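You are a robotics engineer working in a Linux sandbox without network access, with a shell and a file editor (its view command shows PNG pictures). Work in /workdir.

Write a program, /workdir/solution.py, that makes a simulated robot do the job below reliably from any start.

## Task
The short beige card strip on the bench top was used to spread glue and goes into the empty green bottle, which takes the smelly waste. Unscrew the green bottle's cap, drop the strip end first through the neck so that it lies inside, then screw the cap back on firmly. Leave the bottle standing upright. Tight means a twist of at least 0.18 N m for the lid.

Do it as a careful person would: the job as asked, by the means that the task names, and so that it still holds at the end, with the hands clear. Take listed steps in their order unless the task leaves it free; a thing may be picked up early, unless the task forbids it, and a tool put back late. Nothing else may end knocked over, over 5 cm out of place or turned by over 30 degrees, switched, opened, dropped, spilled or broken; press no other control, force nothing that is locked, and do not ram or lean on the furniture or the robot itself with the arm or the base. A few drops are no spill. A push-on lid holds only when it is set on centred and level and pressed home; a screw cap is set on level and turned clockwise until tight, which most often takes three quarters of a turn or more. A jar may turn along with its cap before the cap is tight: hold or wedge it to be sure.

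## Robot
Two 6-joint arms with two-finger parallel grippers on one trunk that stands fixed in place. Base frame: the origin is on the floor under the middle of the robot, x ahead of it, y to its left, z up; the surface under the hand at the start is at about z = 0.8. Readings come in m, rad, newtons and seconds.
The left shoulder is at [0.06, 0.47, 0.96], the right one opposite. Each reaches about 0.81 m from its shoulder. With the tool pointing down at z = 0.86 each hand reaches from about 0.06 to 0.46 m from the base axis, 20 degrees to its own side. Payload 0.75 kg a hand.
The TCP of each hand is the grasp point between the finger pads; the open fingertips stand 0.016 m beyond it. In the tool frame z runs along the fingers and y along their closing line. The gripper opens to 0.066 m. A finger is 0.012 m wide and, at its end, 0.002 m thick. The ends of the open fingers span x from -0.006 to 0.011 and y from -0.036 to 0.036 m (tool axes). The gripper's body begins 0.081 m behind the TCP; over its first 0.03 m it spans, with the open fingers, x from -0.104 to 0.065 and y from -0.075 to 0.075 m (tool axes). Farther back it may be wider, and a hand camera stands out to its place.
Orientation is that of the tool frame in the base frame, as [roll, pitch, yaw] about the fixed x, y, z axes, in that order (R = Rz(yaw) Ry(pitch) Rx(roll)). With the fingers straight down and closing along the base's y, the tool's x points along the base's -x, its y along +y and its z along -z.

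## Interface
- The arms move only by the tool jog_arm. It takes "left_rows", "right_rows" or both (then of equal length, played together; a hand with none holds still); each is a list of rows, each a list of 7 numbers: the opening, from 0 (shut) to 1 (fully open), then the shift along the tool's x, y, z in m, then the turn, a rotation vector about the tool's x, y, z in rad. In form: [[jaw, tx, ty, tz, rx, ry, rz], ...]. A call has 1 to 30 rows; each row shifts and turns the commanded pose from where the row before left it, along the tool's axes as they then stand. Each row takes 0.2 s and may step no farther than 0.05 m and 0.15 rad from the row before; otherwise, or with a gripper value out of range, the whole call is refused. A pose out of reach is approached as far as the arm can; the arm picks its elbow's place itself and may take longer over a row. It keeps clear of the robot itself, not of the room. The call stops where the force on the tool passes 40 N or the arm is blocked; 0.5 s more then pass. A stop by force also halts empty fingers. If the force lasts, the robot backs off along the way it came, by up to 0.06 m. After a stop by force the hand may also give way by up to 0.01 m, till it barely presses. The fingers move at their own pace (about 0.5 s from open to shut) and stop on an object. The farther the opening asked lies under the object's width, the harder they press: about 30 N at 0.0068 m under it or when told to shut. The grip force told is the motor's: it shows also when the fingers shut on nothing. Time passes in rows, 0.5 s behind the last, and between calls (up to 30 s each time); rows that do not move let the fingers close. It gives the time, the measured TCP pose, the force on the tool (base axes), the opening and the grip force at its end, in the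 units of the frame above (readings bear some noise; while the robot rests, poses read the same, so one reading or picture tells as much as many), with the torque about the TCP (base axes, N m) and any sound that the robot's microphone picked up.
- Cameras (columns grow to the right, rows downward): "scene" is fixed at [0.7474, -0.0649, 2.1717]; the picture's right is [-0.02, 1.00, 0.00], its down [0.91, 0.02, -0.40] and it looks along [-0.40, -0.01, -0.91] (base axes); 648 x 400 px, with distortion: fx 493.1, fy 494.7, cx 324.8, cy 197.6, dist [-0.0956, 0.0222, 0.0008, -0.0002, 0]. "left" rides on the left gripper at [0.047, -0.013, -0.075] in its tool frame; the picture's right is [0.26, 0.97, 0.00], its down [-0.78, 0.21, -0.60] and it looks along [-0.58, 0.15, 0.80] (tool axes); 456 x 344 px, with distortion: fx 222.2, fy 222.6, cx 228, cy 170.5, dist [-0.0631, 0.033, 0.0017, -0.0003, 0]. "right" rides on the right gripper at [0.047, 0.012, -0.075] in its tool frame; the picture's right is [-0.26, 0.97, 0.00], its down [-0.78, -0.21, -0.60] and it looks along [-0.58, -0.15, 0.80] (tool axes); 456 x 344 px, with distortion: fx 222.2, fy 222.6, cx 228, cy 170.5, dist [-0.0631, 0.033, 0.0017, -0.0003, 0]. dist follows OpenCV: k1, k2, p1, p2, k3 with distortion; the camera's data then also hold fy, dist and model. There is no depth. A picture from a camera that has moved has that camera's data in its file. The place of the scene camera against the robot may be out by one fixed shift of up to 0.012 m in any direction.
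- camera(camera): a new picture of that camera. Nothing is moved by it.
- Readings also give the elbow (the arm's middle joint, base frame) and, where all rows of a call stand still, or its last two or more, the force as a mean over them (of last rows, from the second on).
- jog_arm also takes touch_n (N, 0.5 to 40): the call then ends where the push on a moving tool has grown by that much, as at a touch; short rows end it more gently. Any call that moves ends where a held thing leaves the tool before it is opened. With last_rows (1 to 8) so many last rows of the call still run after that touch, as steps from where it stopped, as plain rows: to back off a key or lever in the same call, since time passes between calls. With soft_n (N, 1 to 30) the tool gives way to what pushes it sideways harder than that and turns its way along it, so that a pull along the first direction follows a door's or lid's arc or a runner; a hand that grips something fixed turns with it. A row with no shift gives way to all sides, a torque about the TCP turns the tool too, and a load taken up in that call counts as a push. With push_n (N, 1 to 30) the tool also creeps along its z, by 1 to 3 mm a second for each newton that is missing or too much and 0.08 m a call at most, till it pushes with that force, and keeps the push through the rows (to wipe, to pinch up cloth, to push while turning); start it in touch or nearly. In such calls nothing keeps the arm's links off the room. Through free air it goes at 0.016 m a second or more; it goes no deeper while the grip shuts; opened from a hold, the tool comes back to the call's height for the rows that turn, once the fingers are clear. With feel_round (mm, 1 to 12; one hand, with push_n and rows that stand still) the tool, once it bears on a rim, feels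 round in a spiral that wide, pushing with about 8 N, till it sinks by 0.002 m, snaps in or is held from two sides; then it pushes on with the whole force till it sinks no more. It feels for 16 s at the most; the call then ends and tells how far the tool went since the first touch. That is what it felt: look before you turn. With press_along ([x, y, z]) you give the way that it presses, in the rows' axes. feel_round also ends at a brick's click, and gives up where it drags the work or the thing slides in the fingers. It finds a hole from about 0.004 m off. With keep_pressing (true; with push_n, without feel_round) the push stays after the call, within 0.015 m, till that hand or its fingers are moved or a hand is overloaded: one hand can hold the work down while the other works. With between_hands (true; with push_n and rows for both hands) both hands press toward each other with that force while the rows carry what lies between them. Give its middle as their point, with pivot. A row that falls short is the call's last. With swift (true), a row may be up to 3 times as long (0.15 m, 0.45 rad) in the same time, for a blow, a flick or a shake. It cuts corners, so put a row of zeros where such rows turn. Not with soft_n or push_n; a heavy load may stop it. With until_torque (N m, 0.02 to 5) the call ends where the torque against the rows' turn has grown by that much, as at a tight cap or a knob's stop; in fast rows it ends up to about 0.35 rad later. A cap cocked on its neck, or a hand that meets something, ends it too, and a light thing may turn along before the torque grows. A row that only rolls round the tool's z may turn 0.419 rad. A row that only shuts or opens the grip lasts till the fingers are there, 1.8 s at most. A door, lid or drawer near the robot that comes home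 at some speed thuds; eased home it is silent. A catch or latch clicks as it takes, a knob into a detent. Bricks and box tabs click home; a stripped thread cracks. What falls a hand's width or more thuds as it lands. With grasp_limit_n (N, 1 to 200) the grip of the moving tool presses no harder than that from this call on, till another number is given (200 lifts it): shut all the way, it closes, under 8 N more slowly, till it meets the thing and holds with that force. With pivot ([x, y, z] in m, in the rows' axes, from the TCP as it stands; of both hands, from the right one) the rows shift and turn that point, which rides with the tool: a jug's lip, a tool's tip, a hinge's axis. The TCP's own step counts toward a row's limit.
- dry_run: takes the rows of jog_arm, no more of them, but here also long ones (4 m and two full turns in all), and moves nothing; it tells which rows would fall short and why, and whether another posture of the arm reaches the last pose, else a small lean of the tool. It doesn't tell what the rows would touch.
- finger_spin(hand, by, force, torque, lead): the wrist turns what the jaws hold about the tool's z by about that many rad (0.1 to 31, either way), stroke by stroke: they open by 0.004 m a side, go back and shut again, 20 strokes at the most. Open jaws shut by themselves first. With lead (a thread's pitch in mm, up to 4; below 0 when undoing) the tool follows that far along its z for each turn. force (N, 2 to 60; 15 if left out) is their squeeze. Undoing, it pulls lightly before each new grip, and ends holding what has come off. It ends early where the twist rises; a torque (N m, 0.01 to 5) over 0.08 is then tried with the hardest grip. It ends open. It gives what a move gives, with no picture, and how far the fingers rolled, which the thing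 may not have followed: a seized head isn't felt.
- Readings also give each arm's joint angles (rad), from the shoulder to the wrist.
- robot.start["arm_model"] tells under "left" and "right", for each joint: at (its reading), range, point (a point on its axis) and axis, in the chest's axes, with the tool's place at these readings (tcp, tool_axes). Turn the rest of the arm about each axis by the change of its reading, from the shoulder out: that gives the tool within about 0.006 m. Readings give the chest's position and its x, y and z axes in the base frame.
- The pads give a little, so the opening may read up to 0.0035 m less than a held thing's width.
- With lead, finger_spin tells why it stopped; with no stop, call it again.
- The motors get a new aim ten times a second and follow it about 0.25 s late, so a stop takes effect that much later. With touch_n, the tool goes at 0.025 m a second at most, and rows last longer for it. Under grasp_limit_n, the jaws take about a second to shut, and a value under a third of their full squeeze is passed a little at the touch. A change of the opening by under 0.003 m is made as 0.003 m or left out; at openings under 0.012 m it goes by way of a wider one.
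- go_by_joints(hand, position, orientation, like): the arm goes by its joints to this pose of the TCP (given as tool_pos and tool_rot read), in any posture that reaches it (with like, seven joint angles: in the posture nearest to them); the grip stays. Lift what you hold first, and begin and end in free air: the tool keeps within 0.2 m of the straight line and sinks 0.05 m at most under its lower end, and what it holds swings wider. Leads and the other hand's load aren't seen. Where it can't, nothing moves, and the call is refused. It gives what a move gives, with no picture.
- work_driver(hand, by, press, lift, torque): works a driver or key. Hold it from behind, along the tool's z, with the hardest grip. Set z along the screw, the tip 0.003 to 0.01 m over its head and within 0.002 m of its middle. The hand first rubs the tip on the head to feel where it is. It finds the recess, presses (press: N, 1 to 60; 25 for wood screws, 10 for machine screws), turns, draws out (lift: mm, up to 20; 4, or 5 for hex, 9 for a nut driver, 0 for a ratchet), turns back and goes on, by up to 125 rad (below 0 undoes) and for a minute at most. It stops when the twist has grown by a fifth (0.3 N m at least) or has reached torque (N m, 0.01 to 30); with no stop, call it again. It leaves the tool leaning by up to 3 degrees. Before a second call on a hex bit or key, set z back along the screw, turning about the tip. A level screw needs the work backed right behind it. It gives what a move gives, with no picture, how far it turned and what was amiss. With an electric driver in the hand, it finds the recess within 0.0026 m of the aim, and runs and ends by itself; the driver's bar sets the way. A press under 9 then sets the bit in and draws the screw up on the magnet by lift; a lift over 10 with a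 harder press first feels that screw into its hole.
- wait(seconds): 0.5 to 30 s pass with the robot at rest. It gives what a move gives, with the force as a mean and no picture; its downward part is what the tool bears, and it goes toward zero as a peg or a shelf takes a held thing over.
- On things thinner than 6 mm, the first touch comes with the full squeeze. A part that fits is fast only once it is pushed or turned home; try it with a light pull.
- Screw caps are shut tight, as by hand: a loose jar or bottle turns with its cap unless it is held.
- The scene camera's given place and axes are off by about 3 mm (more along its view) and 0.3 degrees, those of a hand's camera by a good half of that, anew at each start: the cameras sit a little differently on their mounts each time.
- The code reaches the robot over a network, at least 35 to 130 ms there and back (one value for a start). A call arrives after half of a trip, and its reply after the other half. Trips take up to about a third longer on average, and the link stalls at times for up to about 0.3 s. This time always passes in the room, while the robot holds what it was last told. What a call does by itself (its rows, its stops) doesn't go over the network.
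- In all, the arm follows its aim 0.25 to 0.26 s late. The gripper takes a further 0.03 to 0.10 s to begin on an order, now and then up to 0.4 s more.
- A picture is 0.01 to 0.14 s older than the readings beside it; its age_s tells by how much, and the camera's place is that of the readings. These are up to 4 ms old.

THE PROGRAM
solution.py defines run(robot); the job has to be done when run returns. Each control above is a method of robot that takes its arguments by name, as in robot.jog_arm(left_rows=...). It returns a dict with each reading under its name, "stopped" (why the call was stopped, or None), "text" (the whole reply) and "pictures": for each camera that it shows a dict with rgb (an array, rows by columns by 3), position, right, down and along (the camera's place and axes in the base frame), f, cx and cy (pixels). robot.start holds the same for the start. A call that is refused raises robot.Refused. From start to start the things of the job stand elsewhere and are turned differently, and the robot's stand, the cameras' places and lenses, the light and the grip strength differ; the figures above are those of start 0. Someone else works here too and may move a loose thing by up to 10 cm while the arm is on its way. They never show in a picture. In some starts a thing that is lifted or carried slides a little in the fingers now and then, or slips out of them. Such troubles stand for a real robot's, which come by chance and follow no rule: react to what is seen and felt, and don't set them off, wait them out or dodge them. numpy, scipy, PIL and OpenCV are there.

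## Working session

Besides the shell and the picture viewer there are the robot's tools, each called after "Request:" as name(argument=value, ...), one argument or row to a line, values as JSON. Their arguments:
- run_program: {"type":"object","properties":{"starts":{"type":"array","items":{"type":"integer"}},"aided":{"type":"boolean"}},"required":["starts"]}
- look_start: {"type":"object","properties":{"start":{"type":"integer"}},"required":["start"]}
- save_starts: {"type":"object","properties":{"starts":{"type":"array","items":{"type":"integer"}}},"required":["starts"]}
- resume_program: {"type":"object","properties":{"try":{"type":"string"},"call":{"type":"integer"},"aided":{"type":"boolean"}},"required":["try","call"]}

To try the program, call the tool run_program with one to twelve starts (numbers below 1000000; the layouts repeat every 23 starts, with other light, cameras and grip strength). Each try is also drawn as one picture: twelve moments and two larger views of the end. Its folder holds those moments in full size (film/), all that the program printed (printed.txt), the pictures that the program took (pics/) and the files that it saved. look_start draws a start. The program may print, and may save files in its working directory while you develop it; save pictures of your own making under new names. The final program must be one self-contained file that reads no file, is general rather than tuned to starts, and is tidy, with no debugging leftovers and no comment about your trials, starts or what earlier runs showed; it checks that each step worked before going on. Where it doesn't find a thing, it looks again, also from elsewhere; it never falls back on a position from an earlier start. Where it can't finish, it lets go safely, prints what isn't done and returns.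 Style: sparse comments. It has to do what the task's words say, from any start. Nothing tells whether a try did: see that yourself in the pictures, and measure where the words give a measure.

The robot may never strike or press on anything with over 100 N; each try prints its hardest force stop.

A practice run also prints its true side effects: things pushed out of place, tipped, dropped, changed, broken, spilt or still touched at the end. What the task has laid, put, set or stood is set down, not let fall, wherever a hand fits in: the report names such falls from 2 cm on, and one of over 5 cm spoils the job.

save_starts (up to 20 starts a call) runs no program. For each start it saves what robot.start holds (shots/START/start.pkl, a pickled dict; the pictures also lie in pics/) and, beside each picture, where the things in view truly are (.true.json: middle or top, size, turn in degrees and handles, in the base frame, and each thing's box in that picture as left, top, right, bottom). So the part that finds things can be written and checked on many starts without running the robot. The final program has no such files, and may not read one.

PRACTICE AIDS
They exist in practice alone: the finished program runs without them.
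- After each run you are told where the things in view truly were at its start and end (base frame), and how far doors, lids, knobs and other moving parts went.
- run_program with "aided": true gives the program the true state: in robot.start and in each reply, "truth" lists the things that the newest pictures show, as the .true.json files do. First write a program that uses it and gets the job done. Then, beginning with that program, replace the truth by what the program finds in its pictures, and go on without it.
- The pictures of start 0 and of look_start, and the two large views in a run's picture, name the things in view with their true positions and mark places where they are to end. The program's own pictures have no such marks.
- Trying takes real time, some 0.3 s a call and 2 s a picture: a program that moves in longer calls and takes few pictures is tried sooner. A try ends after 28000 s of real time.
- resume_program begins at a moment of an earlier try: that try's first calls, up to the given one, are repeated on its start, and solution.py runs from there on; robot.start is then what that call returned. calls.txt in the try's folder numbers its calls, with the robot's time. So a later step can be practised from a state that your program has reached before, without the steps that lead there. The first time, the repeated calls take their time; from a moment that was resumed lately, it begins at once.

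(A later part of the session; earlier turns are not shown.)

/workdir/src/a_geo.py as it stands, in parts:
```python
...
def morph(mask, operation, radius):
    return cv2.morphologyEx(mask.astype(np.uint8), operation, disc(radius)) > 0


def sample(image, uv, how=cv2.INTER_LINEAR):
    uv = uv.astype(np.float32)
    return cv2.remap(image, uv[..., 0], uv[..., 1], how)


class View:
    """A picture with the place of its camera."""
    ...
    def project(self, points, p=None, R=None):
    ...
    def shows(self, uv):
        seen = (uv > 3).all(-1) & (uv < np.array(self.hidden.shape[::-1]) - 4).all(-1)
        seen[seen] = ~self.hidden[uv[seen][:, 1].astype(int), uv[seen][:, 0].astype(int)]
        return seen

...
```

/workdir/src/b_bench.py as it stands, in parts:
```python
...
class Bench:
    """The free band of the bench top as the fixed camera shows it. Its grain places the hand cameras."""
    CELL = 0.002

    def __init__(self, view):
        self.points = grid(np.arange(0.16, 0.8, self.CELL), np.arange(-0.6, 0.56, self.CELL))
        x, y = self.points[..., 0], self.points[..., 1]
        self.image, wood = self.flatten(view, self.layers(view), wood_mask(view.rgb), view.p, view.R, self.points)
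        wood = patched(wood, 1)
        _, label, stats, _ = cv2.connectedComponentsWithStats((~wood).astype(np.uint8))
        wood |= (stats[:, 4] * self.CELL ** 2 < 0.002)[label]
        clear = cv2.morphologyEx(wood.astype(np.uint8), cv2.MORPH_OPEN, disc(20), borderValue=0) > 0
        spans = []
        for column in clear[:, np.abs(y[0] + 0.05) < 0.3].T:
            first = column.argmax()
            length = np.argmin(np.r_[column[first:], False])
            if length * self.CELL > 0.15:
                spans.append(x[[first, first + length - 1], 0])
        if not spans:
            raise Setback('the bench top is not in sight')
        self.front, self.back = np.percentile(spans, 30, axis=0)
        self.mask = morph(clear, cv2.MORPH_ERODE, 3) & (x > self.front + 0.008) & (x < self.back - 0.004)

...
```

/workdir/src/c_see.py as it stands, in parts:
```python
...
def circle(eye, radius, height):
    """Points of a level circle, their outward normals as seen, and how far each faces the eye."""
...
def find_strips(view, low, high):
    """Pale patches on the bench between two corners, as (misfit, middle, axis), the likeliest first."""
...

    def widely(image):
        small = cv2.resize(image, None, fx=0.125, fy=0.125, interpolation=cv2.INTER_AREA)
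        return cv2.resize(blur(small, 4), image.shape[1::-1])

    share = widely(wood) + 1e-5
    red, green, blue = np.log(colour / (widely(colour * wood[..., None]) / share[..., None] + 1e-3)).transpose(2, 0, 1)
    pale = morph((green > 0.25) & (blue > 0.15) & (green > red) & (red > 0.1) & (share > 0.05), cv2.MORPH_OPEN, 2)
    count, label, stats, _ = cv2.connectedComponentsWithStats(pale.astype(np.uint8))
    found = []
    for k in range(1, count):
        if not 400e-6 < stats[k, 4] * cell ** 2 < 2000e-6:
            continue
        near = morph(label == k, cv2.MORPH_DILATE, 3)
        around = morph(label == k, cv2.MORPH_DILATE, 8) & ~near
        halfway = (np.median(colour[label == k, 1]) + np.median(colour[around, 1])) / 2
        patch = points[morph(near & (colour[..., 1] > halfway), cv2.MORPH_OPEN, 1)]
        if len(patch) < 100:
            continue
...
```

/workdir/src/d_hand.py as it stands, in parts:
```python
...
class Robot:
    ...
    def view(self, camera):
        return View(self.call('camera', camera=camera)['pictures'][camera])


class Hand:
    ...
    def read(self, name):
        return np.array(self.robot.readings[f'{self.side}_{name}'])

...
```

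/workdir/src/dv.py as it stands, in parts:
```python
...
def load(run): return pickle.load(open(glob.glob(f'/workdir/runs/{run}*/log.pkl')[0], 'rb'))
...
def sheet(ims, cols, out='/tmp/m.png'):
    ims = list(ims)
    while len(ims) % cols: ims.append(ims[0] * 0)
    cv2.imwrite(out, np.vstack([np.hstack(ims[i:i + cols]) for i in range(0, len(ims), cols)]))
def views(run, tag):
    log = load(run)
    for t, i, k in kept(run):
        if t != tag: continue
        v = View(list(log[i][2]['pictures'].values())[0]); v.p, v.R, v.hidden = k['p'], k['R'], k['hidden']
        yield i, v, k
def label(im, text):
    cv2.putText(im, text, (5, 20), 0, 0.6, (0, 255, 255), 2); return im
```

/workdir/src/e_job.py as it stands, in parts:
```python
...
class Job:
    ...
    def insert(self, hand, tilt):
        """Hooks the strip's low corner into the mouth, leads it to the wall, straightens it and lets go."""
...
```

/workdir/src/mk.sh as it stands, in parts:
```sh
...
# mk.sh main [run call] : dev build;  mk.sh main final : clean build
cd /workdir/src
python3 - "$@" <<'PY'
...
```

View /tmp/m.png

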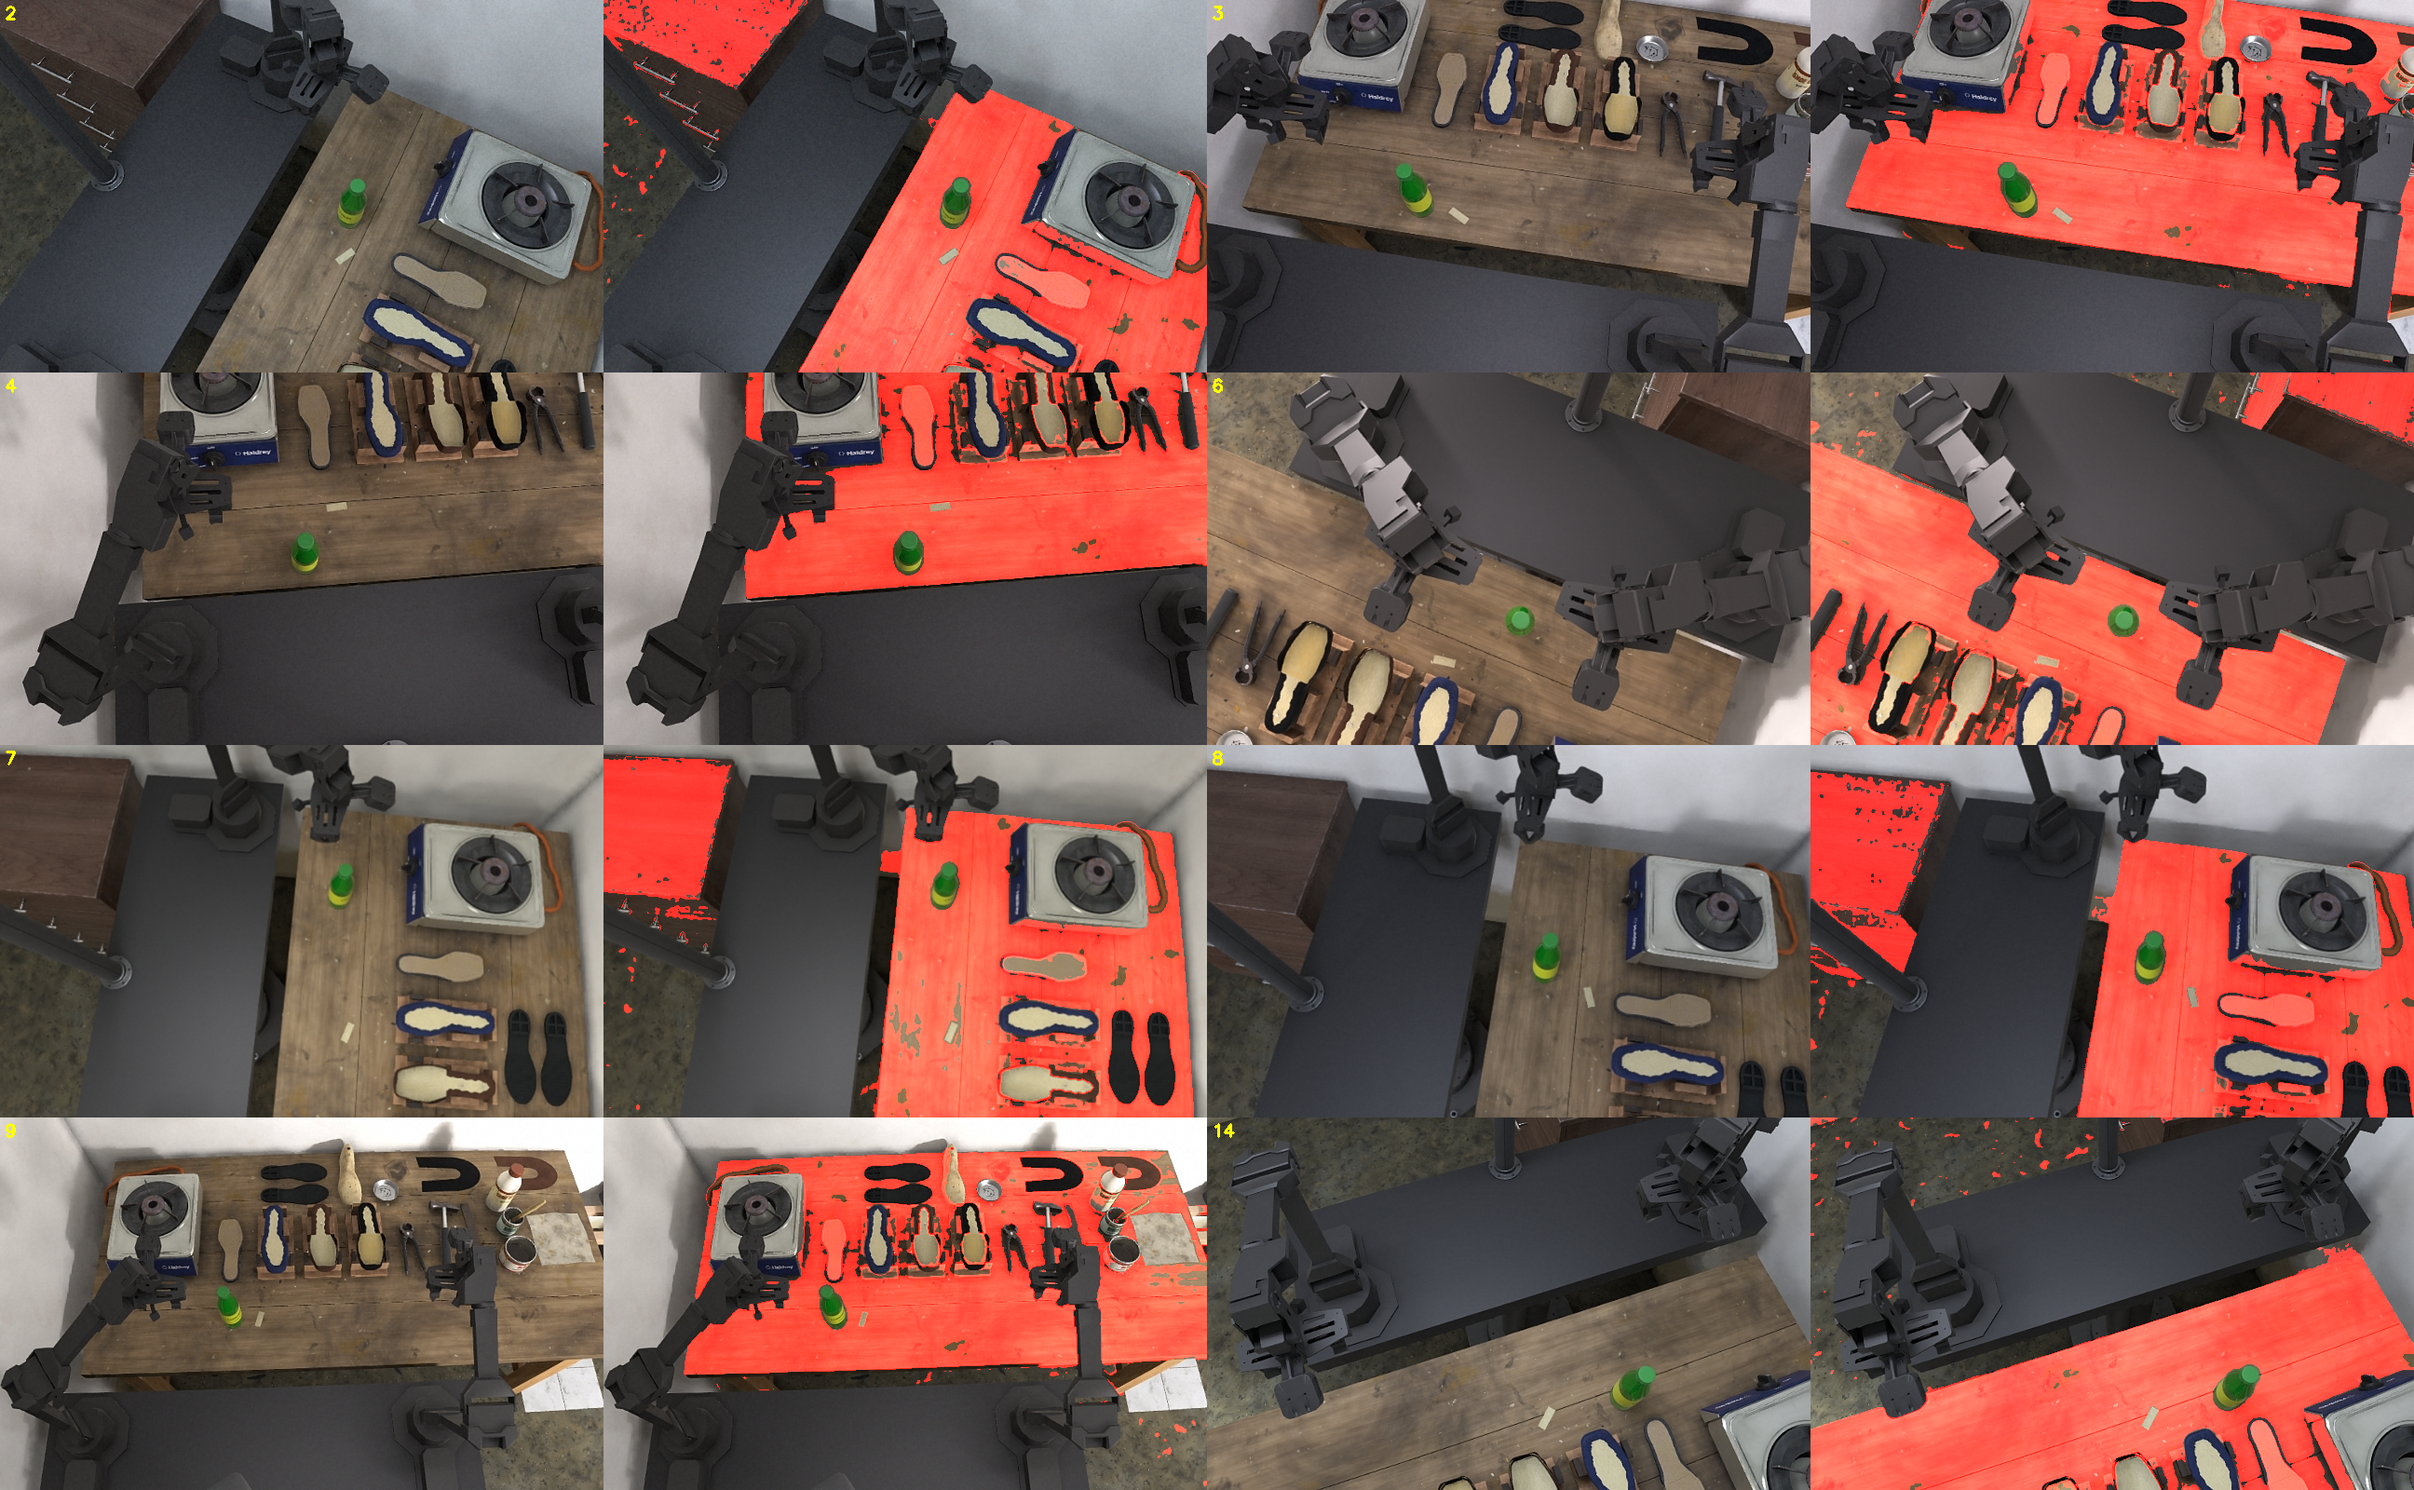

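```bash
cd /workdir; sed -i 's/(light > -0.55) \& (light < 0.4)/(light > -0.55) \& (light < 0.5)/' src/b_bench.py; cat > /tmp/t10.py <<'E'
import sys,time,os; sys.path.insert(0,'/workdir/src')
from dv import *
ims=[]
for i in map(int,sys.argv[1:]):
    s=pickle.load(open(f'/workdir/shots/{i}/start.pkl','rb')); v=View(s['pictures']['scene']); B=Bench(v)
    f=find_strips(v,(B.front-0.01,-0.5),(B.back+0.06,0.55))
    im=sample(v.rgb,v.project(B.points))[...,::-1].astype(np.uint8).copy()
    cs,_=cv2.findContours(B.mask.astype(np.uint8),cv2.RETR_LIST,cv2.CHAIN_APPROX_NONE); cv2.drawContours(im,cs,-1,(0,0,255),1)
    for m,c,a in f[:3]:
        u=(int((c[1]+0.6)/0.002),int((c[0]-0.16)/0.002)); cv2.circle(im,u,16,(255,0,255),1); cv2.putText(im,'%.1f'%m,(u[0]+16,u[1]),0,0.5,(255,255,0),1)
    ims.append(label(im,'%d %.3f %.3f'%(i,B.front,B.back)))
sheet(ims,3)
E
python3 /tmp/t10.py 7 53 70 30 68 44 94 87 4 14 46 43
```

```text
(no output)
```

View /tmp/m.png

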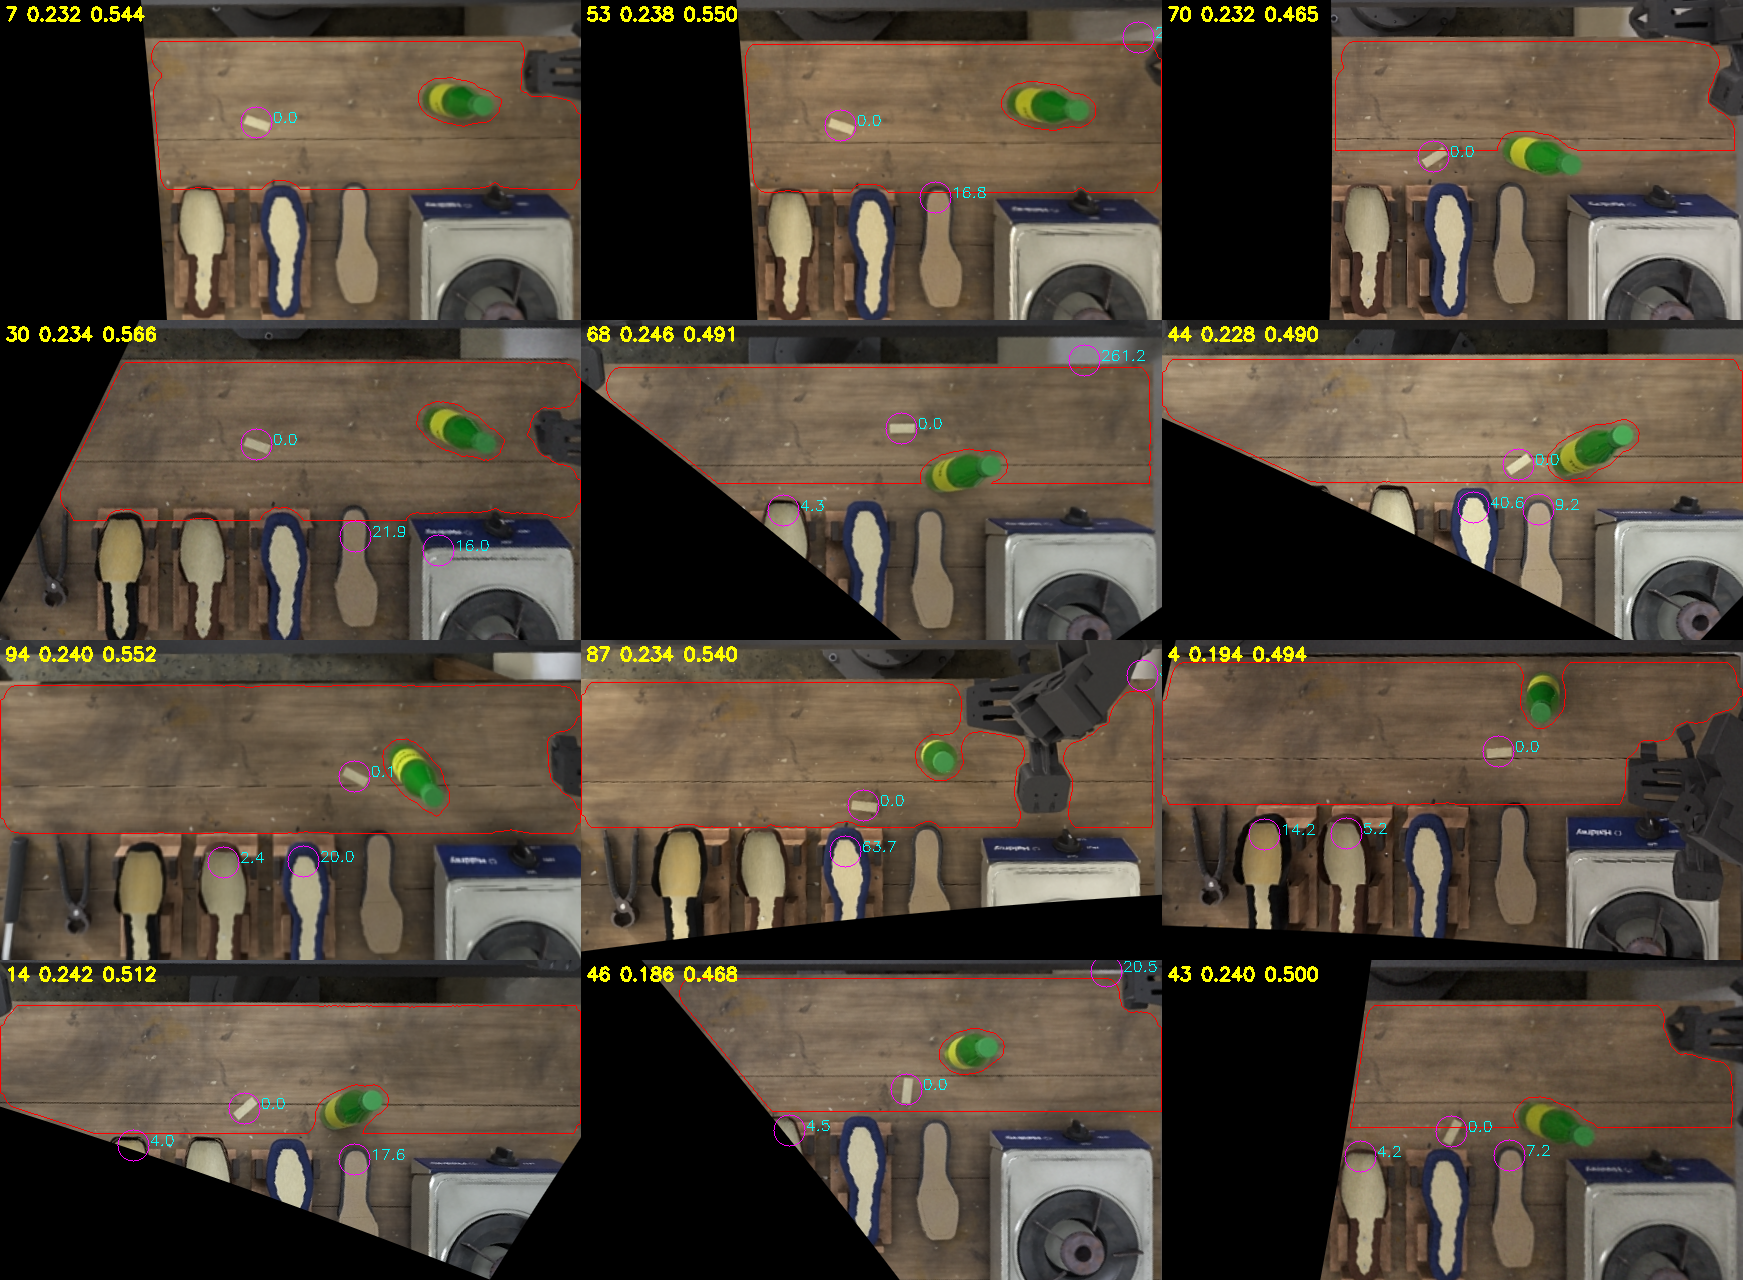

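```bash
cd /workdir/src; python3 - <<'E'
s=open('b_bench.py').read()
s=s.replace("""        for column in clear[:, np.abs(y[0] + 0.05) < 0.3].T:
""","""        for column in clear.T:
""").replace("""        self.front, self.back = np.percentile(spans, 30, axis=0)
""","""        fronts, backs = np.transpose(spans)
        self.front = np.percentile(fronts, 30)
        self.back = min(np.percentile(backs, 65), self.front + self.DEPTH)
""").replace("    CELL = 0.002\n","    CELL, DEPTH = 0.002, 0.29\n")
open('b_bench.py','w').write(s)
s=open('c_see.py').read()
s=s.replace("""    count, label, stats, _ = cv2.connectedComponentsWithStats(pale.astype(np.uint8))
""","""    count, label, stats, _ = cv2.connectedComponentsWithStats(pale.astype(np.uint8))
    cut = morph(np.pad(~view.shows(uv + 0)[1:-1, 1:-1], 1, constant_values=True), cv2.MORPH_DILATE, 2)
""")
open('/tmp/x.py','w').write(s)
E
sed -n '/^def find_strips/,$p' c_see.py | head -5; grep -h "^strip" ../runs/01[5-9]*/out.txt | cut -c1-100 | sort | uniq | head -30
```

```text
def find_strips(view, low, high):
    """Pale patches on the bench between two corners, as (misfit, middle, axis), the likeliest first."""
    cell = 0.001
    points = grid(np.arange(low[0], high[0], cell), np.arange(low[1], high[1], cell), BENCH + 0.002)
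    uv = view.project(points)
strip [(np.float64(0.0), array([ 0.3391, -0.0383,  0.8   ]), 89)]
strip [(np.float64(0.0), array([ 0.3391, -0.0386,  0.8   ]), 88)]
strip [(np.float64(0.0), array([ 0.3399, -0.0388,  0.8   ]), 88), (np.float64(16.3), array([0.2188, 
strip [(np.float64(0.0), array([ 0.3403, -0.0382,  0.8   ]), 89)]
strip [(np.float64(0.0), array([ 0.3404, -0.0387,  0.8   ]), 89)]
strip [(np.float64(0.0), array([ 0.5046, -0.0136,  0.8   ]), 153)]
strip [(np.float64(0.0), array([ 0.5048, -0.0136,  0.8   ]), 152)]
strip [(np.float64(0.0), array([ 0.5049, -0.0137,  0.8   ]), 153)]
strip [(np.float64(0.0), array([ 0.5052, -0.0138,  0.8   ]), 152)]
strip [(np.float64(0.0), array([0.2942, 0.002 , 0.8   ]), 62)]
strip [(np.float64(0.0), array([0.2942, 0.0025, 0.8   ]), 63)]
strip [(np.float64(0.0), array([0.2943, 0.0021, 0.8   ]), 63)]
strip [(np.float64(0.1), array([ 0.34 , -0.039,  0.8  ]), 88), (np.float64(17.4), array([0.2182, 0.0
strip [(np.float64(0.1), array([ 0.5034, -0.0132,  0.8   ]), 152), (np.float64(30.1), array([0.6332,
strip [(np.float64(0.1), array([ 0.5034, -0.0133,  0.8   ]), 153), (np.float64(28.8), array([0.6327,
strip [(np.float64(0.1), array([0.2944, 0.0028, 0.8   ]), 63)]
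strip [(np.float64(0.4), array([0.2944, 0.0029, 0.8   ]), 63)]
strip []
```

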